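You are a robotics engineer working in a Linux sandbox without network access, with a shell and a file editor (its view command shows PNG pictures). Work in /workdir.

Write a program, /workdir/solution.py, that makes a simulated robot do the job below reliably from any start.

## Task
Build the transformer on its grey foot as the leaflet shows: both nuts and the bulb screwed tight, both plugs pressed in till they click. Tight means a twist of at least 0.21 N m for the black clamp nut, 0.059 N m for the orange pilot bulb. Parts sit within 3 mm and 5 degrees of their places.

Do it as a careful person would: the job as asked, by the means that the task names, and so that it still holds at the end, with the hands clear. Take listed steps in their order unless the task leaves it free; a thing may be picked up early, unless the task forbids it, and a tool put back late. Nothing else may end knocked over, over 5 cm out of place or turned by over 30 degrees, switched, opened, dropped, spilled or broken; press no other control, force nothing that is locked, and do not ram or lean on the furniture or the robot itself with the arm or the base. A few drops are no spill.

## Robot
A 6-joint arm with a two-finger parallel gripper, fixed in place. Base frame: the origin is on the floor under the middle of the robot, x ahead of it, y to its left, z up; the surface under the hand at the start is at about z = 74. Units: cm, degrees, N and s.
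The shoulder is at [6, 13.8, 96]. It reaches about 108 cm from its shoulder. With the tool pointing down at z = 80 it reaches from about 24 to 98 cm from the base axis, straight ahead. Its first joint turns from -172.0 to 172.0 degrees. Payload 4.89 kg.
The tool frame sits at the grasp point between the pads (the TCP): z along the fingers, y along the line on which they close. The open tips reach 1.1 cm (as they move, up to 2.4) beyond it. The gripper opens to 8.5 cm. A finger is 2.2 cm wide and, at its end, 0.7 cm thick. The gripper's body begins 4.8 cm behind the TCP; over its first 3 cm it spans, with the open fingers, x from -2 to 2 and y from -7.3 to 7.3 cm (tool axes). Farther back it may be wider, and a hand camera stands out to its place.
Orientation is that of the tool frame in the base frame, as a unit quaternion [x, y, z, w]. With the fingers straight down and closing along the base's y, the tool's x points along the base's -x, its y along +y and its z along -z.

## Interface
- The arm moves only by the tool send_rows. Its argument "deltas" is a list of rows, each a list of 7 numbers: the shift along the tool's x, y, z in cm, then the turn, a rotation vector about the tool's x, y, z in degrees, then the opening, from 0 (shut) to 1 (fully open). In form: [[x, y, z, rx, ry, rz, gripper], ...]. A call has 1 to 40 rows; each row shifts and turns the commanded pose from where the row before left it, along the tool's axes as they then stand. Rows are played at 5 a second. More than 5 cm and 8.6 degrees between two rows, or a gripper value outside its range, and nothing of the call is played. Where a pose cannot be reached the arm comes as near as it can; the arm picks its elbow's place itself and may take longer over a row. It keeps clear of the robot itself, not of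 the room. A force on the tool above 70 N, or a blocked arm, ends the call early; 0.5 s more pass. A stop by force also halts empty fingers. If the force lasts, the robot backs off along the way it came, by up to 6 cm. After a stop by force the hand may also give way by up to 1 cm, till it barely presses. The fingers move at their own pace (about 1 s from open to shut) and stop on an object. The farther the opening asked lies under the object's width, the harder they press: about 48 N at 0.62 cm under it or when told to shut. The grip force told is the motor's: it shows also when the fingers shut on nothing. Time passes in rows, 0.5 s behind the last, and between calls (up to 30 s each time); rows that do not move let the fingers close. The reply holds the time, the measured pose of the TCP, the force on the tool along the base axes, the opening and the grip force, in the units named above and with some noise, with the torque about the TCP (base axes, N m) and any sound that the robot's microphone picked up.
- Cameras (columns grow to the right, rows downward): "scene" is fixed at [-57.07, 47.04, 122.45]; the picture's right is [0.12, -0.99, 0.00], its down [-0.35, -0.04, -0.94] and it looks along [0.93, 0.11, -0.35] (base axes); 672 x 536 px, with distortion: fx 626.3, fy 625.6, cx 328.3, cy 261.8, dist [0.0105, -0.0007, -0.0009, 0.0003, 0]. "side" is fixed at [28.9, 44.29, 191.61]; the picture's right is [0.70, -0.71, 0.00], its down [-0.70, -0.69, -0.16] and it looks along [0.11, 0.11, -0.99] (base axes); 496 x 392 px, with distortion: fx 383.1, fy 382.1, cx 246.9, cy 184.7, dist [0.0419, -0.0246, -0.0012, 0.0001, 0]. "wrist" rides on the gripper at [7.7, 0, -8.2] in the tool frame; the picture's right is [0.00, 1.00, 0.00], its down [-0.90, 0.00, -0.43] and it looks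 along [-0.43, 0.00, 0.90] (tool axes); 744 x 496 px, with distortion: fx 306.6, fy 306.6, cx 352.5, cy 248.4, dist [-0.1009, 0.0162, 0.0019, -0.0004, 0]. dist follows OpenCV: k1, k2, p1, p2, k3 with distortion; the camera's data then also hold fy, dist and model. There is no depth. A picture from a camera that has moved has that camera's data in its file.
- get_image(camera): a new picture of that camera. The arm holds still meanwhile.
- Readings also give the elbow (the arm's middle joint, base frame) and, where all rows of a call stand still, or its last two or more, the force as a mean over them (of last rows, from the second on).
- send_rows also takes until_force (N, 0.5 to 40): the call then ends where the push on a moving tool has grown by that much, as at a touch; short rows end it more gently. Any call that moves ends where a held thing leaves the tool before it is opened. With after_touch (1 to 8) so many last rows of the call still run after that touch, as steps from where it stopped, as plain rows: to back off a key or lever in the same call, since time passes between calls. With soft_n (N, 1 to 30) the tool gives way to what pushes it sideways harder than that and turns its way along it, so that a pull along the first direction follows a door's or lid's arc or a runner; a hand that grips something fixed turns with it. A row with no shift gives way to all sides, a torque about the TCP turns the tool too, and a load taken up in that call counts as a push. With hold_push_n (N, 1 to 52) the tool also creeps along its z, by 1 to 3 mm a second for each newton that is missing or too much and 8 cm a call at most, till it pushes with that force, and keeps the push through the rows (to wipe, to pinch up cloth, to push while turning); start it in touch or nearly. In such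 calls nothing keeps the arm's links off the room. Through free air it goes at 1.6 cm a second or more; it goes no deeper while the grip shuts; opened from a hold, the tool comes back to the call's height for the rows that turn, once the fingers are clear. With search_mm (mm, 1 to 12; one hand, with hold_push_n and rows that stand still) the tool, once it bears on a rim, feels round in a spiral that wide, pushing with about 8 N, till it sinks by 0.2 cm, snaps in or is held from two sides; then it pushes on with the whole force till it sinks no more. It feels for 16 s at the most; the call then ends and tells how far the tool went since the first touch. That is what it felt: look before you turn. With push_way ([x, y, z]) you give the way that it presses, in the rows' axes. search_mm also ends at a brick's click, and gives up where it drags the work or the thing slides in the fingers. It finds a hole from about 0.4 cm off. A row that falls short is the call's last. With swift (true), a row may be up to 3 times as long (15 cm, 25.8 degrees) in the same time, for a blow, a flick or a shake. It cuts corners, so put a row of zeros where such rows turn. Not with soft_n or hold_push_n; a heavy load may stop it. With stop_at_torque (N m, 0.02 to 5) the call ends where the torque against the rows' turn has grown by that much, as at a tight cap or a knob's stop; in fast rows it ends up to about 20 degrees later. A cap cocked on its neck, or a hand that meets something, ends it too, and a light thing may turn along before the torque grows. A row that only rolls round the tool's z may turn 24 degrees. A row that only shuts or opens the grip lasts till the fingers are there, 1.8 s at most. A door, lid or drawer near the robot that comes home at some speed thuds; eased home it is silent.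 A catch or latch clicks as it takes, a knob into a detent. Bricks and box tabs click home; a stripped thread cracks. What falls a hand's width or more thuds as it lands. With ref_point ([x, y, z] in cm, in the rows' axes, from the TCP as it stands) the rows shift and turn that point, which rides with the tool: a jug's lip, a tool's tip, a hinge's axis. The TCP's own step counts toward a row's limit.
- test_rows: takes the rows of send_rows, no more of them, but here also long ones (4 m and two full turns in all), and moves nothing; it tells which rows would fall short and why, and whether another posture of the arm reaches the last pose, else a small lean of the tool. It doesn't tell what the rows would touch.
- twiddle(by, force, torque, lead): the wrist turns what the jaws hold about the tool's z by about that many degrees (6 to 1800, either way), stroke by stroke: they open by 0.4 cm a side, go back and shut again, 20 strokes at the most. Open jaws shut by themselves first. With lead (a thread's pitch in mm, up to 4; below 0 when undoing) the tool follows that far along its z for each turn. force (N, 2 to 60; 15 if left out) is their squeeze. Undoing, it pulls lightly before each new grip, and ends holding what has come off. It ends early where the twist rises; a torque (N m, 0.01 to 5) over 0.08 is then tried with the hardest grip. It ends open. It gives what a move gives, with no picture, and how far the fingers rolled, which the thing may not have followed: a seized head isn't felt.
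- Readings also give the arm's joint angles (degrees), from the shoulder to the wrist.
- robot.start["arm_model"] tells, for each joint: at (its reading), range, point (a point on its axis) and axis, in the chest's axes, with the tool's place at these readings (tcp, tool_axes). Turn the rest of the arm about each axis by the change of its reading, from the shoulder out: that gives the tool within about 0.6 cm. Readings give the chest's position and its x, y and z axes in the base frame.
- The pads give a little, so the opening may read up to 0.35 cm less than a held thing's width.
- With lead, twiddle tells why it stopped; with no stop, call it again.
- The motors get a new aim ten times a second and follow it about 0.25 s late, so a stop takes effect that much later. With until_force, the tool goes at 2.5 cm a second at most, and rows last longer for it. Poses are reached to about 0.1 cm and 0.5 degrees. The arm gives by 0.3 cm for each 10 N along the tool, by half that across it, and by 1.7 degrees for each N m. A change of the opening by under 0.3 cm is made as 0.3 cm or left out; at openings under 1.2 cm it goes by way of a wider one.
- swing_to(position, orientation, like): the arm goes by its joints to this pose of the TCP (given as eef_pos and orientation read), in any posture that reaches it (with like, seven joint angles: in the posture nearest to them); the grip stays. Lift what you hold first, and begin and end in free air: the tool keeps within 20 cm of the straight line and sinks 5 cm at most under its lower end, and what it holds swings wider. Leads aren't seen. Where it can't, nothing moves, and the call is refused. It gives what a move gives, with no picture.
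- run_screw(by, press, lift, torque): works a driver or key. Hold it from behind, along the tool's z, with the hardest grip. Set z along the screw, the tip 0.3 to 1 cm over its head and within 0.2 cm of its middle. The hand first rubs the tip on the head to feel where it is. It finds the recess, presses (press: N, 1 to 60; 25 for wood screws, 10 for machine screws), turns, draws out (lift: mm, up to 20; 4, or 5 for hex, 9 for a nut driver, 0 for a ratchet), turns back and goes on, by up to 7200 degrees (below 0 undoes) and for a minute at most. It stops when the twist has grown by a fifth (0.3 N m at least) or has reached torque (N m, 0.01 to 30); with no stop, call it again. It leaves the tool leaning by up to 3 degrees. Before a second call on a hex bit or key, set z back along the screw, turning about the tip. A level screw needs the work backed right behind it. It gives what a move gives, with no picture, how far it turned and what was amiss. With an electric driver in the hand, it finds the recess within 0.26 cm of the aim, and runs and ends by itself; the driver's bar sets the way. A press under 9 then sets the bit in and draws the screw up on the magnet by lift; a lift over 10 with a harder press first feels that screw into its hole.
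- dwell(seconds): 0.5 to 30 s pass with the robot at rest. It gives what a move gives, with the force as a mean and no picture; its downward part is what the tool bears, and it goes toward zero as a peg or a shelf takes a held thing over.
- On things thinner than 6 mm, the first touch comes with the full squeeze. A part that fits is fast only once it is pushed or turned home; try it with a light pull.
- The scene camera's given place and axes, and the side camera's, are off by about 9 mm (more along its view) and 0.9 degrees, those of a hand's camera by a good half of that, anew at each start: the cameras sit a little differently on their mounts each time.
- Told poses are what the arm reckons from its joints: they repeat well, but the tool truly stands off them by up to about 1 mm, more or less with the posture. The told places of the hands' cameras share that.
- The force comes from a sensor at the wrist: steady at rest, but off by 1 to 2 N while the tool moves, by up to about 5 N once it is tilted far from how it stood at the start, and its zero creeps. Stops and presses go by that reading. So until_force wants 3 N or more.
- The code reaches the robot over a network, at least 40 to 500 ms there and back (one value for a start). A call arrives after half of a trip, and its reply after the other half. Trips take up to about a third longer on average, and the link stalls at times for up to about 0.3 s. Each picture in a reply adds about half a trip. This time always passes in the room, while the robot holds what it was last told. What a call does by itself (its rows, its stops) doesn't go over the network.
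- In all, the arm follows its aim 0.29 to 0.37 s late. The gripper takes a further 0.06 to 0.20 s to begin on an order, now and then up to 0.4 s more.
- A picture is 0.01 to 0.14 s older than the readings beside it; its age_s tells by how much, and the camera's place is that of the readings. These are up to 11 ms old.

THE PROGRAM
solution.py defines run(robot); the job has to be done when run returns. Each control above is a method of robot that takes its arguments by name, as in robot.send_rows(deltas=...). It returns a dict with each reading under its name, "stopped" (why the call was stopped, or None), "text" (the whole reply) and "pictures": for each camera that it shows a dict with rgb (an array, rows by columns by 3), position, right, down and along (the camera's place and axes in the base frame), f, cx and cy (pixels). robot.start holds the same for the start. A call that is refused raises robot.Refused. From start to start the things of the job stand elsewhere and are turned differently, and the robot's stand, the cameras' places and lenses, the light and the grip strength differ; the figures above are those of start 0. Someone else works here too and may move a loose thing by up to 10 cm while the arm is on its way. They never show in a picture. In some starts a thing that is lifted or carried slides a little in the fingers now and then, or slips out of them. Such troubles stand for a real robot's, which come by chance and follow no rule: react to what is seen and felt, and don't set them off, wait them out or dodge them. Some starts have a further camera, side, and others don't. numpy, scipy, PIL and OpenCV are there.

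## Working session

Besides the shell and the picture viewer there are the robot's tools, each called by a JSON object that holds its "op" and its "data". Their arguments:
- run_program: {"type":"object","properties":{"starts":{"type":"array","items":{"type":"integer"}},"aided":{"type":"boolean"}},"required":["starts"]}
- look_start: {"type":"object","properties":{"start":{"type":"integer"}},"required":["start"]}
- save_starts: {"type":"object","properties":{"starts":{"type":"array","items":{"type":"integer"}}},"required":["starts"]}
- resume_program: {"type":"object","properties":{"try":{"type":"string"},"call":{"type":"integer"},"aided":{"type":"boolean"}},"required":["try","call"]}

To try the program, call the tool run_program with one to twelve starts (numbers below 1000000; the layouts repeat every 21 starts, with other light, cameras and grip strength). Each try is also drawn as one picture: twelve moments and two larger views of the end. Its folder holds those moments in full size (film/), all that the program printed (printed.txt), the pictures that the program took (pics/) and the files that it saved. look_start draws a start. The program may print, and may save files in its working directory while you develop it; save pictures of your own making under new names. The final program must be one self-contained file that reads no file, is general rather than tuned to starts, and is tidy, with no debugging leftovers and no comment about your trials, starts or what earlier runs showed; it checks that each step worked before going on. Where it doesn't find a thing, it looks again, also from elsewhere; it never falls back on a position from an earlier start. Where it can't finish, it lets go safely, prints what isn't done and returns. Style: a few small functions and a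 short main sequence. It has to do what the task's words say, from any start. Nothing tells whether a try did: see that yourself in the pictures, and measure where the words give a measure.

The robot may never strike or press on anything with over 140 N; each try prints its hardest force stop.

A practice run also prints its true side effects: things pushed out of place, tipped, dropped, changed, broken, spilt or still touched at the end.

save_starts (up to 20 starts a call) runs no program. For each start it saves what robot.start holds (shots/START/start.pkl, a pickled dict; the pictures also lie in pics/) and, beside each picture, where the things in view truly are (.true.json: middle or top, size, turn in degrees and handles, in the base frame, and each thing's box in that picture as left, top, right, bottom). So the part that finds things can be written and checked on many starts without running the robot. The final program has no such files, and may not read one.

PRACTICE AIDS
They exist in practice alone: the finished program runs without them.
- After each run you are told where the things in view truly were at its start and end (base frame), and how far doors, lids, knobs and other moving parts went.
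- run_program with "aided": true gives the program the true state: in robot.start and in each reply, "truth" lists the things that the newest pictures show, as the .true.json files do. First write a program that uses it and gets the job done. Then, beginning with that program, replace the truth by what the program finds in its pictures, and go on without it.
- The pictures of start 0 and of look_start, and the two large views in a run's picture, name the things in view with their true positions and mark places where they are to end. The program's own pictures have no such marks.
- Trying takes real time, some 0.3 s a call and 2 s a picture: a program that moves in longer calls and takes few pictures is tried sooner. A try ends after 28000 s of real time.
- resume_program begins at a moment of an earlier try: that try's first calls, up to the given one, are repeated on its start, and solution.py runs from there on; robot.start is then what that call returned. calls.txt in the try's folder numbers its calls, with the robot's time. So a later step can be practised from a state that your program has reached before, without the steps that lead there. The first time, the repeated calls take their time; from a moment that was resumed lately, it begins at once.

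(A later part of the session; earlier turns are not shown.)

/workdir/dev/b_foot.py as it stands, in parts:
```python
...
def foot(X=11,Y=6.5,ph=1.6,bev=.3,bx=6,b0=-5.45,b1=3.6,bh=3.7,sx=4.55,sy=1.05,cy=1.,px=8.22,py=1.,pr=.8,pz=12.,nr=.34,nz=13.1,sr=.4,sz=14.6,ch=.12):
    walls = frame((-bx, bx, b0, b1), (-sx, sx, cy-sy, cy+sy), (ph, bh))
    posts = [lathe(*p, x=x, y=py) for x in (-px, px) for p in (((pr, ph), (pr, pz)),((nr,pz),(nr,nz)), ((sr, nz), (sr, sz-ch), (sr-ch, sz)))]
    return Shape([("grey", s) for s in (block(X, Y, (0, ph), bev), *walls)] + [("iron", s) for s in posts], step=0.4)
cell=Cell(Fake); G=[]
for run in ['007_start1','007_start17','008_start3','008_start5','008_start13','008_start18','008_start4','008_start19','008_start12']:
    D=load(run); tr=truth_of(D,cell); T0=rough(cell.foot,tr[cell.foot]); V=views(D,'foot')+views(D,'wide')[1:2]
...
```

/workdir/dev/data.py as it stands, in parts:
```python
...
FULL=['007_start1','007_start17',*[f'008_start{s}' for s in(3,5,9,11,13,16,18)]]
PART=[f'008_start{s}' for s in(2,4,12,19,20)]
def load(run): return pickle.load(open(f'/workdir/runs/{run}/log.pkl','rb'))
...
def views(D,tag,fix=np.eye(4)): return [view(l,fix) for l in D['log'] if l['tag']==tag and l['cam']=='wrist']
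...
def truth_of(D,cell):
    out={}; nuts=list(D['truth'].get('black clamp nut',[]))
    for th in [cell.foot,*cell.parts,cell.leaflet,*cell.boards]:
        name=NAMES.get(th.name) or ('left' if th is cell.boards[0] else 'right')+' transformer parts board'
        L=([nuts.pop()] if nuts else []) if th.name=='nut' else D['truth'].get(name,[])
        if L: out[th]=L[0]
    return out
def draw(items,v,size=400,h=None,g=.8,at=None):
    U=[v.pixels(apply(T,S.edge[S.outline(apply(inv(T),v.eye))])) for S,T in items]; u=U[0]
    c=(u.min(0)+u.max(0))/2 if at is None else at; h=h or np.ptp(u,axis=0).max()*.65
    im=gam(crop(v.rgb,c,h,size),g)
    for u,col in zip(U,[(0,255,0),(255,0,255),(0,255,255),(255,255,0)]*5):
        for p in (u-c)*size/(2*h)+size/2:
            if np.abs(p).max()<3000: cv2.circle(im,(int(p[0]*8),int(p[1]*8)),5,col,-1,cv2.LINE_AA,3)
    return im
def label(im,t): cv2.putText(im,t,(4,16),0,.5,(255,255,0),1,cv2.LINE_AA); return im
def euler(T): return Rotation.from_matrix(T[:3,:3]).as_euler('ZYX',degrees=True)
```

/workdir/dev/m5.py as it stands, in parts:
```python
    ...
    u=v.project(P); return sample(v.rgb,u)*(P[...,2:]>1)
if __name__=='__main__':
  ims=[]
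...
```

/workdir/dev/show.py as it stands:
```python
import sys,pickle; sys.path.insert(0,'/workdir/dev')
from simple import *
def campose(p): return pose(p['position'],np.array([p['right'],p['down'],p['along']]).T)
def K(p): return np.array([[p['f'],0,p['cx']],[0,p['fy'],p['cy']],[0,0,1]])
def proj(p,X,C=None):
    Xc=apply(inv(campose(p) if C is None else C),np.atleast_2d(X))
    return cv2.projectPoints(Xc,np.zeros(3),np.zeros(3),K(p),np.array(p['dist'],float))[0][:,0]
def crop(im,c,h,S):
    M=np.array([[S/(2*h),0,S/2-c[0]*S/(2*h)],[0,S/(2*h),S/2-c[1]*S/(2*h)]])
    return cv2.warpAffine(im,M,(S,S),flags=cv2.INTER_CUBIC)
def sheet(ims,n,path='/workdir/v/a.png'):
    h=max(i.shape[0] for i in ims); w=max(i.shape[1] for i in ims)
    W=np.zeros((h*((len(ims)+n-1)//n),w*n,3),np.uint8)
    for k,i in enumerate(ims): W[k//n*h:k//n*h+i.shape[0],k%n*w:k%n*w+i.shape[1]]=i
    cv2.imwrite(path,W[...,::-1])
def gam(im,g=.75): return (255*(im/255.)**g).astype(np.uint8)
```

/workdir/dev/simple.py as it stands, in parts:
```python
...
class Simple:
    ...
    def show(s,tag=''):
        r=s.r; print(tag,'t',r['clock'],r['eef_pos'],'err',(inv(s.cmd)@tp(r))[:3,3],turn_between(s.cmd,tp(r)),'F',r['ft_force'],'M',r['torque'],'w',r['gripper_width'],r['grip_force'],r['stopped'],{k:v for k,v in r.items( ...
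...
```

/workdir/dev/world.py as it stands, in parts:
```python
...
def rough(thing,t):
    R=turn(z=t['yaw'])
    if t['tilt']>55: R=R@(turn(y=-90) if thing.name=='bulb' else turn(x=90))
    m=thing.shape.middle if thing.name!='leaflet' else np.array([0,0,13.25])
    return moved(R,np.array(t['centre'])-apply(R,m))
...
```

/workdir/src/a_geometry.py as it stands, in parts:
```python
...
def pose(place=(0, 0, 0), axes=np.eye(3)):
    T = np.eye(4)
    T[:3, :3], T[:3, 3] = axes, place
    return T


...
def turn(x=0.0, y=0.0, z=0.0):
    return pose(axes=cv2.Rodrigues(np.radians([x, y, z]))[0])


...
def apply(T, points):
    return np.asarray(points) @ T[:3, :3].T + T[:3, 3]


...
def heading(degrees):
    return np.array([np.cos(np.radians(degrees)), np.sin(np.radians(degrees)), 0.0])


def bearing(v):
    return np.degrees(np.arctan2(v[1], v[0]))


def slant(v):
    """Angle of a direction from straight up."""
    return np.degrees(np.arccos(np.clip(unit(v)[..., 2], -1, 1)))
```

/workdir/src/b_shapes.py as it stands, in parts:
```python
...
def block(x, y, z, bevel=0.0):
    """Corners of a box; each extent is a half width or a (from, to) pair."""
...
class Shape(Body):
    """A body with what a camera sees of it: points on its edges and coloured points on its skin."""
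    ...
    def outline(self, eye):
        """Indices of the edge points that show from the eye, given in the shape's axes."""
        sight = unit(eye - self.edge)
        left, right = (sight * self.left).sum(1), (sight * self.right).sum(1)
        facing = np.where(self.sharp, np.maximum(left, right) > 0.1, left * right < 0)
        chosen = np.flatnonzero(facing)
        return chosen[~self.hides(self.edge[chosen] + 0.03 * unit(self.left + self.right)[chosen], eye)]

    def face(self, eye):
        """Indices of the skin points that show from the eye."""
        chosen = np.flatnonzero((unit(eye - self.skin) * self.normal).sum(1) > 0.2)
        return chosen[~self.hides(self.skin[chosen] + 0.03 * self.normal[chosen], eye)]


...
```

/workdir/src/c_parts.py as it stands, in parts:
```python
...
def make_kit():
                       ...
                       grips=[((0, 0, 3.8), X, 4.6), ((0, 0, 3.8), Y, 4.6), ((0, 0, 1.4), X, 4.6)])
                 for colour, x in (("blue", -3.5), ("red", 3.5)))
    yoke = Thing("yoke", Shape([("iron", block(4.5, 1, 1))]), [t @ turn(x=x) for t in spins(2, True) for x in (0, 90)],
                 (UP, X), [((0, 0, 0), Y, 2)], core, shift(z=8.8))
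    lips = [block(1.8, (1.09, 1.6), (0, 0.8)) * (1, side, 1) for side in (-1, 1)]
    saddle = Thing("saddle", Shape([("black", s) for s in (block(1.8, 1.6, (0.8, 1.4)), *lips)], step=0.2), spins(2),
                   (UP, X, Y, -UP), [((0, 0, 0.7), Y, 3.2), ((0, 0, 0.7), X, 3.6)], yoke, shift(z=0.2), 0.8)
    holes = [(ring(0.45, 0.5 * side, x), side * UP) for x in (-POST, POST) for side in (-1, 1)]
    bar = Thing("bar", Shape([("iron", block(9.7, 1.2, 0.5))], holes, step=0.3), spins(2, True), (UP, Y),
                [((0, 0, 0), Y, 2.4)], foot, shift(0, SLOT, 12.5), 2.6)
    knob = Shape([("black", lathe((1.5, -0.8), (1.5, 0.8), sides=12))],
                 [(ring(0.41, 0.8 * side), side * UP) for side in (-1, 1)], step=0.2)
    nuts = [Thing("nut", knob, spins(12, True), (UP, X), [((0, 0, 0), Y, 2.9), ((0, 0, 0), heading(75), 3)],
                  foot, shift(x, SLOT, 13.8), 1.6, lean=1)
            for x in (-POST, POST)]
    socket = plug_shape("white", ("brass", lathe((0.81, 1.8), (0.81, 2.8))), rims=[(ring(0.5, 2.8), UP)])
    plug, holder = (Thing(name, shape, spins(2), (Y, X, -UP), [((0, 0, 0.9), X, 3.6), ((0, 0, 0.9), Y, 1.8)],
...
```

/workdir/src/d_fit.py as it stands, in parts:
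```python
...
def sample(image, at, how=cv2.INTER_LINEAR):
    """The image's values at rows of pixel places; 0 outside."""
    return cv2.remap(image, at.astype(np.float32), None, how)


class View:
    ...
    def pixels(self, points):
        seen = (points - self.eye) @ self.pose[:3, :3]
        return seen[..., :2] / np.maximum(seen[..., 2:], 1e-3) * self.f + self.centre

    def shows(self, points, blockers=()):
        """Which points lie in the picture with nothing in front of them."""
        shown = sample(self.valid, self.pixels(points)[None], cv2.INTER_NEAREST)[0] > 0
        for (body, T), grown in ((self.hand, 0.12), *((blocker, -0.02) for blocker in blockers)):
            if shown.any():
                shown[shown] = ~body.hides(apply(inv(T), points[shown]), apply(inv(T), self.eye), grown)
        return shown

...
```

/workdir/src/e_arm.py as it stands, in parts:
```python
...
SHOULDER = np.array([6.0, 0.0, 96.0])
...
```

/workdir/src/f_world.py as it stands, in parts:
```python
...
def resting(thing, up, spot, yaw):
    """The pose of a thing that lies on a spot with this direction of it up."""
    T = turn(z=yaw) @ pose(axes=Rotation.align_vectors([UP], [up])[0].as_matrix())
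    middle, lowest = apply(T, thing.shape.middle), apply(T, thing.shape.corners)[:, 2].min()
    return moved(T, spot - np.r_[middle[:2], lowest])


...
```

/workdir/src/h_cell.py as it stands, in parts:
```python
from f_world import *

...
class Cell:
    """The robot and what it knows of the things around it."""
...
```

```bash
cd /workdir && cat > src/g_find.py <<'E'
from f_world import *

# ---------------------------------------------------------------- finding things in pictures

# Brightness, warmth and purple tint, all as logarithms against the bench: (middle, spread).
COLOURS = {"bench": ((-0.05, 0, 0), (0.27, 0.045, 0.016)), "wood": ((-0.1, 0.57, -0.04), (0.3, 0.09, 0.022)),
           "wall": ((0.3, 0.08, 0.025), (0.25, 0.04, 0.015)), "paper": ((0.4, 0.11, -0.003), (0.3, 0.06, 0.02)),
           "grey": ((-0.6, -0.09, -0.02), (0.35, 0.05, 0.022)), "iron": ((-0.3, 0.02, 0.022), (0.4, 0.08, 0.015)),
           "black": ((-1.2, 0.04, 0.01), (0.35, 0.1, 0.035)), "white": ((0.35, 0.09, 0.003), (0.3, 0.05, 0.016)),
           "steel": ((0, 0.07, 0.01), (0.4, 0.12, 0.025)), "brass": ((-0.15, 1.0, -0.23), (0.4, 0.25, 0.08)),
           "blue": ((-0.55, -0.85, 0.1), (0.4, 0.22, 0.06)), "red": ((-0.85, 1.05, 0.45), (0.35, 0.2, 0.09)),
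           "copper": ((-0.75, 1.2, 0.03), (0.35, 0.25, 0.06)), "yellow": ((0, 1.45, -0.47), (0.4, 0.25, 0.11)),
           "orange": ((-0.1, 1.3, -0.08), (0.3, 0.25, 0.09))}
SIDES = np.array([heading(137.508 * i) * np.sqrt(1 - z * z) + z * UP for i, z in enumerate(np.linspace(-0.99, 0.99, 110))])
CHANCE = np.random.default_rng(1)


def density(tones, colour):
    middle, spread = np.float32(COLOURS[colour])
    return (1 + (((tones - middle) / spread) ** 2).sum(-1) / 6) ** -4 / spread.prod()


class Clues:
    """The colours and edges in a view, less what the hand and the known things cover."""

    def __init__(self, view, ground, known):
        self.view, self.open = view, view.valid.copy()
        for body, T in (view.hand, *known):
            for hull in body.hulls:
                corners = apply(inv(view.pose) @ T, hull.points[hull.vertices])
                if corners[:, 2].max() > 1:
                    at = corners[:, :2] / np.maximum(corners[:, 2:], 1) * view.f + view.centre
                    cv2.fillConvexPoly(self.open, cv2.convexHull(np.int32(at)), 0)
        self.open = cv2.erode(self.open, np.ones((5, 5)))
        at = view.pixels(ground)[None]
        logs = np.log(sample(view.rgb, at)[sample(self.open, at, cv2.INTER_NEAREST) > 0] + 8.0).reshape(-1, 3)
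        self.mix = np.float32([[0, 1, 0.5], [1, 0, -1], [0, -1, 0.5]])
        tones = np.vstack([logs @ self.mix, [(4.8, -0.07, -0.01)] * 5])
        self.bench = np.float32([np.median(tones[:, 0]), *np.median(tones[np.abs(tones[:, 1] + 0.07) < 0.2, 1:], axis=0)])

    def maps(self, colours, box):
        """Within a box of the picture: likeness (-1 to 1) to each colour, and the edges as doubled angles."""
        view, shown = self.view, np.float32(self.open[box][..., None])
        tones = np.log(cv2.GaussianBlur(view.rgb[box] + np.float32(8), (0, 0), 0.9)) @ self.mix - self.bench
        usual = ("bench", "wood", "wall") if "paper" in colours else ("bench", "wood")
        ground = sum(density(tones, c) for c in usual if c not in colours) + 0.6
        likeness = np.stack([2 / (1 + ground / density(tones, c)) - 1 for c in colours], -1)
        dx, dy = view.dx[box], view.dy[box]
        edges = np.stack([(dx * dx - dy * dy).sum(2), (2 * dx * dy).sum(2)], -1)
        return np.concatenate([edges / (np.linalg.norm(edges, axis=2, keepdims=True) + 0.05), likeness], 2) * shown


@lru_cache(None)
def aspects(shape, count=48):
    """For each side of a shape: even samples of the edges and of the skin that show, and how much there is of each."""
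    def even(chosen, weights):
        return chosen[np.searchsorted(np.cumsum(weights), (np.arange(count) + 0.5) / count * weights.sum())], weights.sum()

    rows = []
    for side in SIDES:
        eye = shape.middle + side * (25 + shape.radius)
        edge, skin = shape.outline(eye), shape.face(eye)
        skin = skin if len(skin) else np.arange(1)
        rows.append((*even(edge, np.linalg.norm(np.cross(shape.along[edge], side), axis=1)),
                     *even(skin, np.maximum(shape.normal[skin] @ side, 0.01))))
    edge, length, skin, area = map(np.array, zip(*rows))
    return edge, length / length.mean(), skin, area / area.mean()


class Judge:
    """Rates many poses of a shape at once, all near one spot."""

    def __init__(self, shape, clues, spot, reach):
        self.shape, self.pivot, self.patches = shape, shape.skin.mean(0), []
        colours, self.channel = np.unique(shape.colour, return_inverse=True)
        around = spot + (shape.radius + reach) * SIDES
        clues = [c for c in clues if sample(c.open, c.view.pixels(spot + shape.radius / 2 * SIDES)[None]).mean() > 0.3]
        for clue in sorted(clues, key=lambda c: np.linalg.norm(c.view.eye - spot))[:5]:
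            at = np.clip(clue.view.pixels(around), 0, clue.open.shape[::-1]).astype(int)
            corner, end = at.min(0), at.max(0)
            self.patches.append((clue.view, corner, clue.maps(list(colours), np.s_[corner[1]:end[1], corner[0]:end[0]]),
                                 clue.view.f / np.linalg.norm(clue.view.eye - spot)))

    def focus(self, blur):
        """Blurs the maps by so many cm."""
        self.blurred = []
        for view, corner, maps, scale in self.patches:
            width = max(blur * scale, 0.8)
            step = max(width / 1.5, 1)
            small = cv2.resize(maps, None, fx=1 / step, fy=1 / step, interpolation=cv2.INTER_AREA)
            small = cv2.GaussianBlur(small, (0, 0), width / step)
            self.blurred.append((view, corner, step, small[..., :2] * np.hypot(1, width / 1.5) ** 0.8, np.ascontiguousarray(small[..., 2:])))

    def rate(self, places, axes):
        """The pivot stands at the places, turned to the axes."""
        shape, (edge, length, skin, area), total = self.shape, aspects(self.shape), 0
        for view, corner, step, edges, likeness in self.blurred:
            side = (np.einsum("nij,ni->nj", axes, view.eye - places) @ SIDES.T).argmax(1)
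            turned, offset = np.float32(axes.transpose(0, 2, 1) @ view.pose[:3, :3]), np.float32((places - view.eye) @ view.pose[:3, :3])

            def seen(points):
                points = np.float32(points - self.pivot) @ turned + offset[:, None]
                flat = points[..., :2] / np.maximum(points[..., 2:], 1)
                return flat, (flat * view.f + np.float32(view.centre - corner + 0.5)) / step - 0.5

            flat, at = seen(shape.edge[edge[side]])
            along = np.float32(shape.along)[edge[side]] @ turned
            u, v = (along[..., i] - flat[..., i] * along[..., 2] for i in (0, 1))
            found = sample(edges, at)
            total += length[side] * ((found[..., 0] * (v * v - u * u) - found[..., 1] * 2 * u * v) / (u * u + v * v + 1e-6)).mean(1)
            found = sample(likeness, seen(shape.skin[skin[side]])[1]).reshape(*at.shape[:2], -1)
            total += 0.5 * area[side] * np.take_along_axis(found, self.channel[skin[side]][..., None], 2).mean((1, 2))
        return total / (len(self.blurred) + 0.3)


def improve(judge, places, axes, blurs, loose, brood=24):
    """Lets each pose climb by random steps while the maps come into focus; gives them with their ratings, best first."""
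    count, sway = len(places), (1, 1, 0.7 * loose, 0.8 * loose, 0.8 * loose, 1)
    for blur in blurs:
        judge.focus(blur)
        for _ in range(4):
            steps = CHANCE.normal(size=(count, brood, 6)) * sway * blur * np.linspace(0, 1.2, brood)[:, None]
            steps = (steps * (CHANCE.random(steps.shape) < 0.6)).reshape(-1, 6)
            turns = Rotation.from_rotvec(steps[:, 3:] * 2 / judge.shape.radius).as_matrix()
            places, axes = places.repeat(brood, 0) + steps[:, :3], turns @ axes.repeat(brood, 0)
            low = places[:, 2] + (axes[:, 2] @ (judge.shape.corners[::2] - judge.pivot).T).min(1) - BENCH
            ratings = judge.rate(places, axes) - 0.1 * np.maximum(-low - 0.1, low - 1.9).clip(0)
            best = ratings.reshape(count, brood).argmax(1) + brood * np.arange(count)
            places, axes, ratings = places[best], axes[best], ratings[best]
    order = np.argsort(-ratings)
    return places[order], axes[order], ratings[order]


def search(thing, clues, spot, thorough, count=2500):
    """The best pose of a thing near a spot, and its rating."""
    shape, loose = thing.shape, bool(thing.grips)
    reach, coarse = 0.5 + 0.4 * shape.radius, 0.12 + 0.09 * shape.radius
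    judge = Judge(shape, clues, spot, 2 * reach)
    if not judge.patches:
        return -1, None
    lying = np.array([resting(thing, up, np.zeros(3), 0) for up in thing.rests[:1] * 2 + thing.rests])
    lying = lying[CHANCE.integers(len(lying), size=count)]
    tilts = CHANCE.normal(size=(count, 3)) * (20, 20, 0) * CHANCE.random((count, 1)) * loose
    axes = (Rotation.from_rotvec(tilts, True) * Rotation.from_rotvec(CHANCE.random((count, 1)) * 360 * UP, True)).as_matrix() @ lying[:, :3, :3]
    places = spot + CHANCE.normal(size=(count, 3)) * reach / 2
    places[:, 2] = BENCH + 0.9 * CHANCE.random(count) * loose - (axes[:, 2] @ (shape.corners - judge.pivot).T).min(1)
    judge.focus(coarse)
    best = np.argsort(-judge.rate(places, axes))[:30]
    blurs = np.geomspace(coarse, 0.06 + 0.02 * shape.radius, 4)
    places, axes, ratings = improve(judge, places[best], axes[best], blurs, loose)
    if thorough:
        others = Rotation.create_group("O" if loose else "C4").as_matrix()
        places, axes, ratings = improve(judge, np.vstack([places[:6], [places[0]] * len(others)]),
                                        np.vstack([axes[:6], axes[0] @ others]), blurs[[1, 1, 2, 3, 3]], loose)
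    return ratings[0], pose(places[0], axes[0]) @ pose(-judge.pivot)


def likely_spots(thing, clues, grid, count):
    """The places on a grid where most of the views show a thing's colours."""
    shape, colours = thing.shape, list(np.unique(thing.shape.colour))
    shares = np.array([np.mean(shape.colour == c) for c in colours])
    places = grid + UP * (0.45 + apply(resting(thing, thing.rests[0], np.zeros(3), 0), shape.skin)[:, 2].mean())
    votes, voters = 0, 0.7
    for clue in clues:
        at, shown = clue.view.pixels(places), clue.open[::2, ::2]
        likeness = clue.maps(colours, np.s_[::2, ::2])[..., 2:][..., shares > 0.2].max(2)
        votes, voters = votes + sample(likeness + shown, at / 2), voters + sample(shown, at / 2)
    size = shape.radius / np.linalg.norm(grid[0, 0] - grid[0, 1])
    votes = ndimage.gaussian_filter(votes / voters, size / 4)
    peaks = (votes == ndimage.maximum_filter(votes, int(size) + 2)) & (votes > 0.3 * votes.max())
    return places[peaks][np.argsort(-votes[peaks])[:count]]


def find(thing, clues, grid, blockers, count=4):
    """Looks for a thing over a grid of places. Gives its rating, its pose and the share of its edges that show."""
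    found = [(*search(thing, clues, spot, False), spot) for spot in likely_spots(thing, clues, grid, count)]
    if not found or max(f[0] for f in found) < 0:
        return -1, None, 0
    rating, T = search(thing, clues, max(found, key=lambda f: f[0])[2], True)
    spread = (0.5, 0.5, 0.5, 10, 10, 10) if thing.grips else (2, 2, 0.2, 0.3, 0.3, 5)
    return rating, *fit(thing.shape, T, [clue.view for clue in clues], spread, blockers, (3, 2, 2, 1.5))[:2]
E
sed -i 's/from f_world import/from g_find import/' src/h_cell.py
cat > dev/t_big.py <<'E'
from data import *
cell=Cell(Fake); ims=[]
for run in (FULL+PART if len(sys.argv)<2 else sys.argv[1:]):
    D=load(run); tr=truth_of(D,cell); V=views(D,'wide'); t0=time.time()
    mid=bearing(V[1].tool[:3,3]-SHOULDER)
    F=pose((6,0,74))@turn(z=mid)
    grid=apply(F,np.stack(np.meshgrid(np.arange(25,110,1.),np.arange(-70,70,1.),0,indexing='ij'),-1)[:,:,0])
    ground=np.array([r*heading(mid+b)+(6,0,74) for r in range(45,76,2) for b in range(-45,46,2)])
    known=[]; out=run[4:].ljust(8)
    for th in (cell.leaflet,cell.foot,*cell.boards):
        C=[Clues(v,ground,known) for v in V]
        r,T,q=find(th,C,grid,known,5); 
        if T is None: out+=' NONE'; continue
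        known.append((th.shape,T)); th.pose=T
        cands=[tr[o] for o in tr if o.name==th.name]
        m=apply(T,th.shape.middle*(th.name!='leaflet')); t=min(cands,key=lambda t:np.linalg.norm(m[:2]-t['centre'][:2]))
        out+=f" | {th.name[:4]} r{r:.2f} q{q:.2f} {np.linalg.norm(m[:2]-t['centre'][:2]):.1f}cm {(euler(T)[0]-t['yaw']+180)%360-180:.0f}d"
    print(out,'%.0fs'%(time.time()-t0),flush=True)
E
cd dev && OMP_NUM_THREADS=1 python t_big.py
```

```text
start1   | leaf r0.42 q0.93 0.6cm 0d | foot r0.98 q0.85 0.4cm 0d | boar r1.16 q0.62 0.5cm 0d | boar r1.08 q0.68 0.6cm -0d 4s
start17  | leaf r0.35 q0.62 0.8cm 0d | foot r0.92 q0.63 0.2cm 1d | boar r1.48 q0.58 0.7cm -1d | boar r1.11 q0.58 0.3cm 180d 4s
start3   | leaf r0.38 q0.54 0.5cm 1d | foot r1.04 q0.58 0.7cm 1d | boar r1.22 q0.60 1.4cm 0d | boar r1.02 q0.44 0.8cm -180d 4s
start5   | leaf r0.45 q0.65 0.4cm 0d | foot r0.82 q0.53 0.5cm -1d | boar r1.49 q0.54 0.7cm -180d | boar r1.03 q0.45 1.0cm 180d 4s
start9   | leaf r0.43 q0.70 0.5cm 2d | foot r1.00 q0.48 0.6cm 1d | boar r1.41 q0.59 0.4cm 0d | boar r1.27 q0.58 0.4cm -180d 4s
start11  | leaf r0.22 q0.55 0.8cm 0d | foot r0.89 q0.54 0.5cm 0d | boar r1.32 q0.59 0.9cm -0d | boar r1.16 q0.49 0.5cm 180d 4s
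start13  | leaf r0.38 q0.68 0.5cm -0d | foot r0.80 q0.43 0.5cm -1d | boar r1.36 q0.52 0.5cm 1d | boar r1.26 q0.40 1.0cm 180d 4s
start16  | leaf r0.27 q0.52 1.3cm -1d | foot r0.99 q0.58 0.3cm -1d | boar r1.23 q0.55 0.8cm 179d | boar r1.06 q0.56 0.2cm 179d 4s
start18  | leaf r0.32 q0.61 0.6cm 0d | foot r0.76 q0.45 1.2cm -0d | boar r1.25 q0.48 1.3cm 0d | boar r1.18 q0.55 1.3cm 179d 4s
start2   | leaf r0.22 q0.53 2.1cm -0d | foot r0.98 q0.46 0.9cm -0d | boar r1.26 q0.59 0.8cm 180d | boar r1.00 q0.61 1.1cm 0d 4s
start4   | leaf r0.26 q0.54 0.3cm 3d | foot r0.76 q0.38 0.5cm 5d | boar r1.02 q0.62 0.5cm 1d | boar r0.97 q0.45 1.4cm -180d 4s
start12  | leaf r0.42 q0.80 0.4cm 0d | foot r0.85 q0.80 0.4cm -0d | boar r1.19 q0.74 0.4cm -180d | boar r1.07 q0.44 0.6cm -177d 4s
start19  | leaf r0.34 q0.58 2.5cm -0d | foot r1.09 q0.67 0.3cm -0d | boar r1.52 q0.65 0.3cm 0d | boar r1.29 q0.55 0.3cm 179d 4s
start20  | leaf r0.35 q0.54 0.6cm 1d | foot r1.07 q0.64 0.5cm 0d | boar r1.52 q0.66 0.5cm -180d | boar r1.41 q0.51 0.5cm 180d 4s
```

```bash
cd /workdir && cat > dev/t_parts.py <<'E'
from data import *
def plane(T,xs,ys): return apply(T,np.stack(np.meshgrid(xs,ys,0,indexing='ij'),-1)[:,:,0])
def prep(D,cell):
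    tr=truth_of(D,cell)
    for th,t in tr.items(): th.pose=rough(th,t) if not th.grips else None
    V=views(D,'foot'); cell.foot.pose,q,fix=fit(cell.foot.shape,cell.foot.pose,V,(2,2,.05,.1,.1,5),reaches=(10,7,5,3,2,1.5,1.5),slack=(.5,.5,.8,1,1,1))
    return tr,fix
def err(th,T,tr):
    cands=[tr[o] for o in tr if o.name==th.name]
    if not cands: return 'no truth'
    m=apply(T,th.shape.middle); t=min(cands,key=lambda t:np.linalg.norm(m[:2]-t['centre'][:2]))
    tilt=min(abs(slant((T@tw)[:3,2])-t['tilt']) for tw in th.twins)
    if th.name=='yoke': tilt=min(tilt,abs(90-slant(T[:3,0]))) if t['tilt']<2 else tilt
    per={'nut':1,'bulb':1,'core':180,'yoke':180,'bar':180,'saddle':180,'plug':180,'holder':180}.get(th.name,360)
    return np.linalg.norm(m-t['centre']),tilt,abs((euler(T)[0]-t['yaw']+per/2)%per-per/2),m-t['centre']
if __name__=='__main__':
  cell=Cell(Fake); OUT={}
  for run in (FULL if len(sys.argv)<2 else sys.argv[1:]):
    D=load(run); tr,fix=prep(D,cell); t0=time.time()
    V=views(D,'wide',fix)+views(D,'foot',fix)+views(D,'survey',fix); L=cell.leaflet.pose
    grid=plane(L,np.arange(-62,64,.7),np.arange(-58,10,.7)); ground=plane(L,np.arange(-50,60,2),np.arange(-54,6,2)).reshape(-1,3)
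    known=[(t.shape,t.pose) for t in (cell.leaflet,cell.foot)]; out=run[4:].ljust(8); out2=' '*8
    order=sorted(cell.parts,key=lambda p:-p.shape.radius); order.insert(1,order.pop([p.name for p in order].index('core')))
    for th in order:
        C=[Clues(v,ground,known) for v in V]
        r,T,q=find(th,C,grid,known,4); th.pose=T
        if T is None: out+=' NONE'; continue
        known.append((th.shape,T)); e=err(th,T,tr)
        out+=f" |{th.name[:4]} {r:.1f}/{q:.1f}"+(f" !{e[0]:.1f}cm {e[1]:.0f} {e[2]:.0f}d" if e[0]>.5 or e[1]>6 or e[2]>6 else '')
    print(out,'%.0fs'%(time.time()-t0),flush=True); OUT[run]=dict(fix=fix,foot=cell.foot.pose,parts=[p.pose for p in cell.parts])
  pickle.dump(OUT,open('found.pkl','wb'))
E
cd dev && OMP_NUM_THREADS=1 python t_parts.py
```

```text
Traceback (most recent call last):
  File "/workdir/dev/t_parts.py", line 26, in <module>
    r,T,q=find(th,C,grid,known,4); th.pose=T
          ~~~~^^^^^^^^^^^^^^^^^^^
  File "/workdir/src/g_find.py", line 176, in find
    found = [(*search(thing, clues, spot, False), spot) for spot in likely_spots(thing, clues, grid, count)]
               ~~~~~~^^^^^^^^^^^^^^^^^^^^^^^^^^^
  File "/workdir/src/g_find.py", line 147, in search
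    judge.focus(coarse)
    ~~~~~~~~~~~^^^^^^^^
  File "/workdir/src/g_find.py", line 90, in focus
    small = cv2.resize(maps, None, fx=1 / step, fy=1 / step, interpolation=cv2.INTER_AREA)
cv2.error: OpenCV(4.12.0) /io/opencv/modules/imgproc/src/resize.cpp:4045: error: (-215:Assertion failed) func != 0 && cn <= 4 in function 'resize'
```

```bash
cd /workdir && python - <<'E'
p='src/g_find.py'; s=open(p).read()
s=s.replace('''        return np.concatenate([edges / (np.linalg.norm(edges, axis=2, keepdims=True) + 0.05), likeness], 2) * shown''',
'''        return edges / (np.linalg.norm(edges, axis=2, keepdims=True) + 0.05) * shown, likeness * shown''')
s=s.replace('''likeness (-1 to 1) to each colour, and the edges as doubled angles.''','''the edges as doubled angles, and the likeness (-1 to 1) to each colour.''')
s=s.replace('''            small = cv2.resize(maps, None, fx=1 / step, fy=1 / step, interpolation=cv2.INTER_AREA)
            small = cv2.GaussianBlur(small, (0, 0), width / step)
            self.blurred.append((view, corner, step, small[..., :2] * np.hypot(1, width / 1.5) ** 0.8, np.ascontiguousarray(small[..., 2:])))''',
'''            small = (cv2.resize(m, None, fx=1 / step, fy=1 / step, interpolation=cv2.INTER_AREA) for m in maps)
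            edges, likeness = (cv2.GaussianBlur(m, (0, 0), width / step) for m in small)
            self.blurred.append((view, corner, step, edges * np.float32(np.hypot(1, width / 1.5) ** 0.8), likeness))''')
s=s.replace("[..., 2:][..., shares > 0.2]","[1][..., shares > 0.2]")
open(p,'w').write(s)
E
cd dev && OMP_NUM_THREADS=1 python t_parts.py
```

```text
start1   |bar 0.7/0.9 |core 0.5/0.8 |blue 1.4/0.8 |red  1.1/0.8 |yoke 0.9/0.8 |sadd 0.9/0.5 !0.3cm 172 89d |plug 1.0/0.8 |hold 0.9/0.8 |bulb 1.0/0.7 |nut 1.1/0.7 |nut 1.0/0.7 20s
start17  |bar 0.9/0.9 |core 0.8/0.8 |blue 1.0/0.9 |red  1.0/0.9 |yoke 0.8/0.9 |sadd 1.0/0.8 |plug 1.2/0.8 |hold 0.9/0.8 |bulb 1.0/0.7 |nut 1.1/0.7 |nut 0.8/0.6 !13.9cm 50 0d 21s
start3   |bar 0.8/0.6 !24.3cm 31 19d |core 0.6/0.8 |blue 1.0/0.9 |red  1.2/0.8 |yoke 0.9/0.9 |sadd 1.1/0.7 |plug 1.1/0.8 |hold 0.7/0.8 |bulb 0.9/0.8 |nut 1.2/0.8 |nut 0.9/0.7 23s
start5   |bar 1.1/0.9 !0.1cm 7 0d |core 0.6/0.8 |blue 1.0/0.7 |red  1.2/0.8 |yoke 0.9/0.8 |sadd 0.7/0.5 !0.2cm 141 1d |plug 1.2/0.8 |hold 0.8/0.8 |bulb 0.9/0.6 |nut 1.1/0.6 |nut 1.1/0.7 22s
start9   |bar 1.1/0.7 !0.1cm 8 0d |core 0.6/0.2 !70.0cm 43 41d |blue 1.2/0.7 |red  1.1/0.7 |yoke 0.7/0.5 !18.7cm 1 54d |sadd 1.0/0.4 !0.3cm 136 1d |plug 1.0/0.7 |hold 0.8/0.7 |bulb 0.8/0.6 !0.1cm 18 0d |nut 1.1/0.6 |nut 0.7/0.6 22s
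start11  |bar 0.9/0.9 |core 0.6/0.8 |blue 0.6/0.8 !77.2cm 15 78d |red  0.6/0.9 !77.5cm 16 77d |yoke 0.7/0.7 |sadd 0.9/0.5 !0.2cm 140 0d |plug 1.1/0.9 |hold 1.0/0.8 |bulb 0.2/0.4 !15.4cm 5 0d |nut 1.1/0.8 |nut 0.8/0.8 22s
start13  |bar 0.6/0.4 !49.5cm 63 71d |core 0.6/0.6 |blue 1.2/0.5 |red  1.1/0.7 |yoke 0.7/0.6 |sadd 0.8/0.5 |plug 0.9/0.6 |hold 0.8/0.8 |bulb 0.9/0.7 |nut 1.0/0.6 |nut 0.8/0.7 23s
start16  |bar 0.7/0.4 !27.8cm 49 7d |core 0.5/0.3 !48.7cm 110 30d |blue 1.1/0.8 |red  0.8/0.7 |yoke 0.6/0.4 !48.4cm 10 25d |sadd 1.1/0.7 |plug 1.1/0.8 |hold 0.9/0.7 |bulb 0.9/0.6 |nut 1.0/0.7 |nut 0.8/0.7 20s
start18  |bar 1.0/0.8 |core 0.7/0.9 |blue 1.1/0.8 |red  1.1/0.8 |yoke 0.9/0.6 !66.1cm 58 69d |sadd 0.9/0.7 |plug 1.0/0.8 |hold 0.9/0.9 |bulb 1.0/0.8 |nut 1.1/0.7 |nut 1.0/0.7 22s
```

```bash
cd /workdir/dev && cat > show_found.py <<'E'
from t_parts import *
OUT=pickle.load(open('found.pkl','rb')); cell=Cell(Fake); ims=[]
for a in sys.argv[1:]:
    s,i=a.split(':'); run=[r for r in FULL if r.endswith('start'+s)][0]; D=load(run); o=OUT[run]; th=cell.parts[int(i)]; T=o['parts'][int(i)]
    V=views(D,'wide',o['fix'])+views(D,'foot',o['fix'])+views(D,'survey',o['fix']); tr=truth_of(D,cell)
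    for P,name in ((T,'found'),(rough(th,tr[th]),'true')):
        m=apply(P,th.shape.middle); W=[v for v in V if v.shows(m+SIDES*1.5).mean()>.9] or V
        v=min(W,key=lambda v:np.linalg.norm(v.eye-m)); ims.append(label(draw([(th.shape,P)],v,250,h=max(40,th.shape.radius*14)),f'{a} {name} {len(W)}'))
sheet(ims,6)
E
OMP_NUM_THREADS=1 python show_found.py 3:5 13:5 16:5 9:0 16:0 18:3 17:7 11:1 5:4
```

```text
(no output)
```

View /workdir/v/a.png

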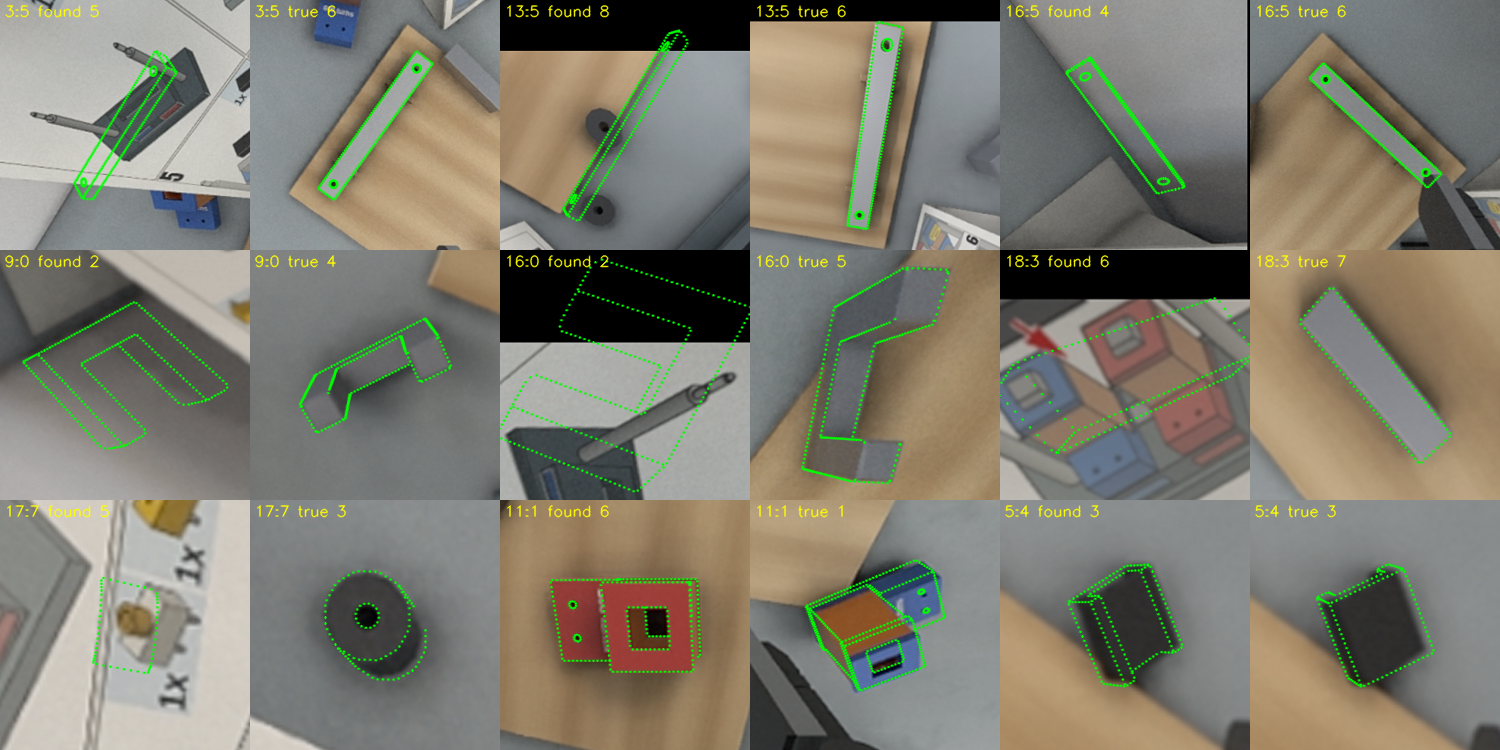

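```bash
cd /workdir && python - <<'E'
p='src/g_find.py'; s=open(p).read()
s=s.replace('''                corners = apply(inv(view.pose) @ T, hull.points[hull.vertices])
                if corners[:, 2].max() > 1:
                    at = corners[:, :2] / np.maximum(corners[:, 2:], 1) * view.f + view.centre
                    cv2.fillConvexPoly(self.open, cv2.convexHull(np.int32(at)), 0)
''','''                view.paint(self.open, apply(T, hull.points[hull.vertices]))
''')
s=s.replace('''    shape, colours = thing.shape, list(np.unique(thing.shape.colour))
    shares = np.array([np.mean(shape.colour == c) for c in colours])
''','''    shape = thing.shape
    colour = max(set(shape.colour), key=lambda c: np.sum(shape.colour == c) * (c != "copper"))
''')
s=s.replace("clue.maps(colours, np.s_[::2, ::2])[1][..., shares > 0.2].max(2)","clue.maps([colour], np.s_[::2, ::2])[1][..., 0]")
s=s.replace('''"steel": ((0, 0.07, 0.01), (0.4, 0.12, 0.025))''','''"steel": ((0.1, 0.06, 0.016), (0.3, 0.06, 0.015))''')
s=s.replace('''        clues = [c for c in clues if sample(c.open, c.view.pixels(spot + shape.radius / 2 * SIDES)[None]).mean() > 0.3]
        for clue in sorted(clues, key=lambda c: np.linalg.norm(c.view.eye - spot))[:5]:
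''','''        shown = {c: sample(c.open, c.view.pixels(spot + shape.radius * 0.6 * SIDES)[None]).mean() for c in clues}
        clues = sorted((c for c in clues if shown[c] > 0.3), key=lambda c: np.linalg.norm(c.view.eye - spot) / shown[c])[:5]
        self.witnesses = sum(shown[c] for c in clues) + 0.2
        for clue in clues:
''')
s=s.replace("return total / (len(self.blurred) + 0.3)","return total / self.witnesses")
s=s.replace("total += 0.5 * area","total += 0.7 * area")
open(p,'w').write(s)
p='src/d_fit.py'; s=open(p).read()
s=s.replace('''    def shows(self''','''    def paint(self, mask, corners):
        """Clears the mask where a convex solid covers it."""
        depth = (corners - self.eye) @ self.pose[:3, 2] - 1
        near, far = corners[depth <= 0], corners[depth > 0]
        if len(far):
            cuts = far[:, None] + (near - far[:, None]) * (depth[depth > 0, None] / np.subtract.outer(depth[depth > 0], depth[depth <= 0]))[..., None]
            cv2.fillConvexPoly(mask, cv2.convexHull(np.int32(self.pixels(np.vstack([far, *cuts])))), 0)

    def shows(self''')
open(p,'w').write(s)
p='src/c_parts.py'; s=open(p).read()
s=s.replace('Shape([("iron", block(9.7','Shape([("steel", block(9.7')
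open(p,'w').write(s)
p='dev/t_parts.py'; s=open(p).read()
s=s.replace("for t in (cell.leaflet,cell.foot)];","for t in (cell.leaflet,cell.foot)]+[(ROOM,L)];").replace("np.arange(-58,10,.7)","np.arange(-58,8,.7)")
open(p,'w').write(s)
E
cd dev && cat > t_votes.py <<'E'
from t_parts import *
import g_find
cell=Cell(Fake); ims=[]
for run in sys.argv[1:]:
    D=load('008_start'+run); tr,fix=prep(D,cell)
    V=views(D,'wide',fix)+views(D,'foot',fix)+views(D,'survey',fix); L=cell.leaflet.pose
    grid=plane(L,np.arange(-62,64,.35),np.arange(-58,8,.35)); ground=plane(L,np.arange(-50,60,2),np.arange(-54,6,2)).reshape(-1,3)
    known=[(t.shape,t.pose) for t in (cell.leaflet,cell.foot)]+[(ROOM,L)]
    C=[Clues(v,ground,known) for v in V]
    o=0;n=.01;a=0;b=0
    for c in C:
        at=c.view.pixels(grid+UP*2); w=sample(c.open,at)*1.; n=n+w; o=o+sample(c.view.rgb,at)*w[...,None]*120/np.exp(c.bench[0])
        l=c.maps(['iron','steel'],np.s_[::2,::2])[1]; a=a+sample(l,at/2)+w[...,None]
    for im in (o/n[...,None],*[np.repeat((a[...,i]/(n+.7)*127)[...,None],3,2) for i in (0,1)]): ims.append(np.uint8(im.clip(0,255)).transpose(1,0,2)[::-1].copy())
sheet(ims,3)
E
OMP_NUM_THREADS=1 python t_votes.py 3 9 13 16
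```

```text
(no output)
```

View /workdir/v/a.png

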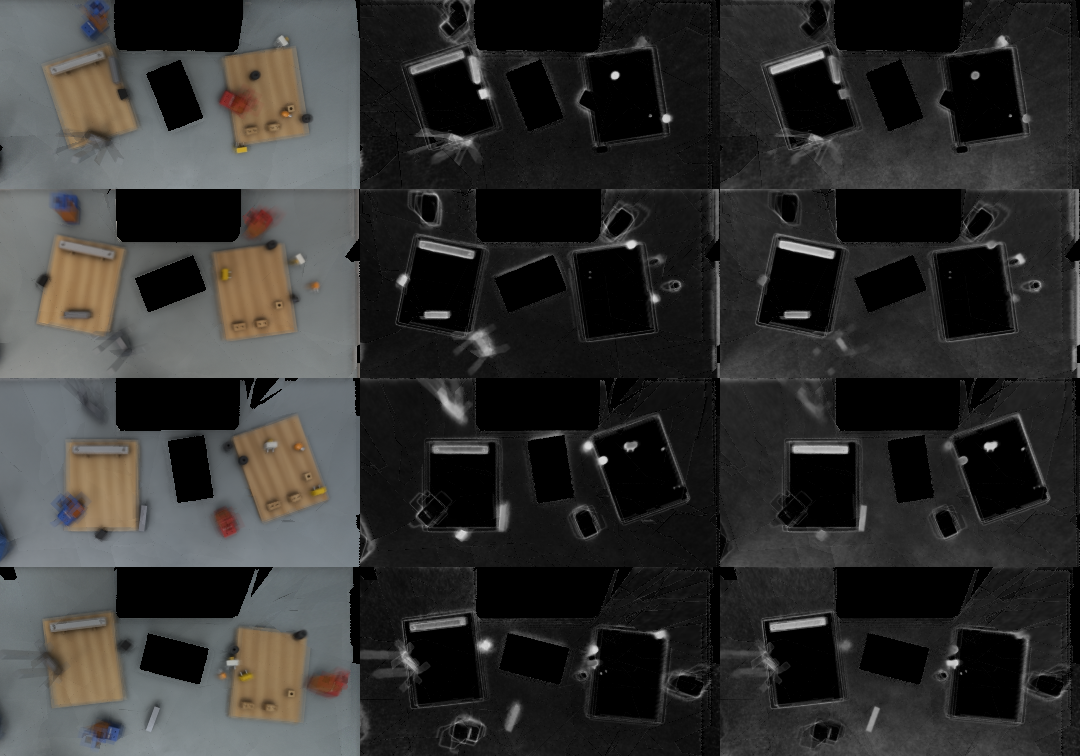

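```bash
cd /workdir/dev && python - <<'E'
p='t_parts.py'; s=open(p).read()
s=s.replace("order=sorted(cell.parts,key=lambda p:-p.shape.radius); order.insert(1,order.pop([p.name for p in order].index('core')))","order=[cell.parts[i] for i in (1,2,8,10,4,6,7,5,9,0,3)]")
open(p,'w').write(s)
E
OMP_NUM_THREADS=1 python t_parts.py
```

```text
start1   |blue 1.5/0.8 |red  1.4/0.8 |plug 1.1/0.8 |bulb 1.1/0.7 |sadd 1.1/0.5 !0.3cm 172 89d |nut 1.2/0.7 |nut 1.1/0.7 |bar 1.3/0.9 |hold 1.0/0.8 |core 0.9/0.2 !56.2cm 81 3d |yoke 1.0/0.8 21s
start17  |blue 1.8/0.9 |red  1.5/0.9 |plug 1.3/0.8 |bulb 1.2/0.7 |sadd 1.2/0.8 |nut 1.4/0.8 |nut 1.0/0.7 |bar 1.2/0.9 |hold 1.1/0.8 |core 1.1/0.8 |yoke 1.0/0.9 21s
start3   |blue 2.0/0.9 |red  1.4/0.8 |plug 1.2/0.8 |bulb 1.1/0.8 |sadd 1.3/0.7 |nut 1.3/0.7 |nut 1.0/0.7 |bar 1.3/1.0 |hold 0.9/0.8 |core 0.6/0.8 |yoke 1.0/0.9 21s
start5   |blue 1.6/0.7 |red  1.5/0.8 |plug 1.4/0.8 |bulb 1.1/0.6 |sadd 1.1/0.5 !0.2cm 141 0d |nut 1.2/0.6 |nut 1.2/0.7 |bar 1.5/0.9 !0.1cm 7 0d |hold 1.1/0.8 |core 0.8/0.8 |yoke 1.0/0.8 21s
start9   |blue 1.5/0.7 |red  1.3/0.7 |plug 1.4/0.7 |bulb 1.0/0.6 !0.1cm 14 0d |sadd 1.2/0.4 !0.3cm 136 1d |nut 1.2/0.6 |nut 0.8/0.5 |bar 1.5/0.7 !0.1cm 8 0d |hold 1.0/0.7 |core 1.4/0.4 !58.2cm 97 21d |yoke 1.0/0.7 20s
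start11  |blue 1.4/0.9 |red  1.3/0.8 |plug 1.2/0.9 |bulb 0.5/0.4 !33.6cm 15 0d |sadd 1.2/0.8 |nut 1.2/0.8 |nut 1.1/0.8 |bar 1.3/0.9 |hold 0.8/0.8 |core 0.8/0.3 !80.5cm 66 42d |yoke 1.0/0.7 20s
start13  |blue 1.6/0.5 |red  1.4/0.7 |plug 1.0/0.6 |bulb 1.1/0.7 |sadd 1.0/0.3 !0.2cm 143 0d |nut 1.4/0.6 |nut 1.4/0.7 |bar 1.3/0.6 |hold 1.0/0.8 |core 1.2/0.2 !34.6cm 116 43d |yoke 0.9/0.6 20s
start16  |blue 1.5/0.8 |red  1.5/0.7 |plug 1.3/0.7 |bulb 1.0/0.6 |sadd 1.4/0.7 |nut 1.1/0.7 |nut 0.8/0.6 |bar 1.3/0.8 |hold 1.1/0.7 |core 0.6/0.7 |yoke 0.9/0.9 21s
start18  |blue 1.9/0.8 |red  1.3/0.8 |plug 1.2/0.8 |bulb 1.1/0.8 |sadd 1.1/0.3 !40.2cm 91 79d |nut 1.3/0.7 |nut 1.2/0.7 |bar 1.4/0.8 |hold 1.1/0.9 |core 0.7/0.9 |yoke 0.9/0.9 22s
```

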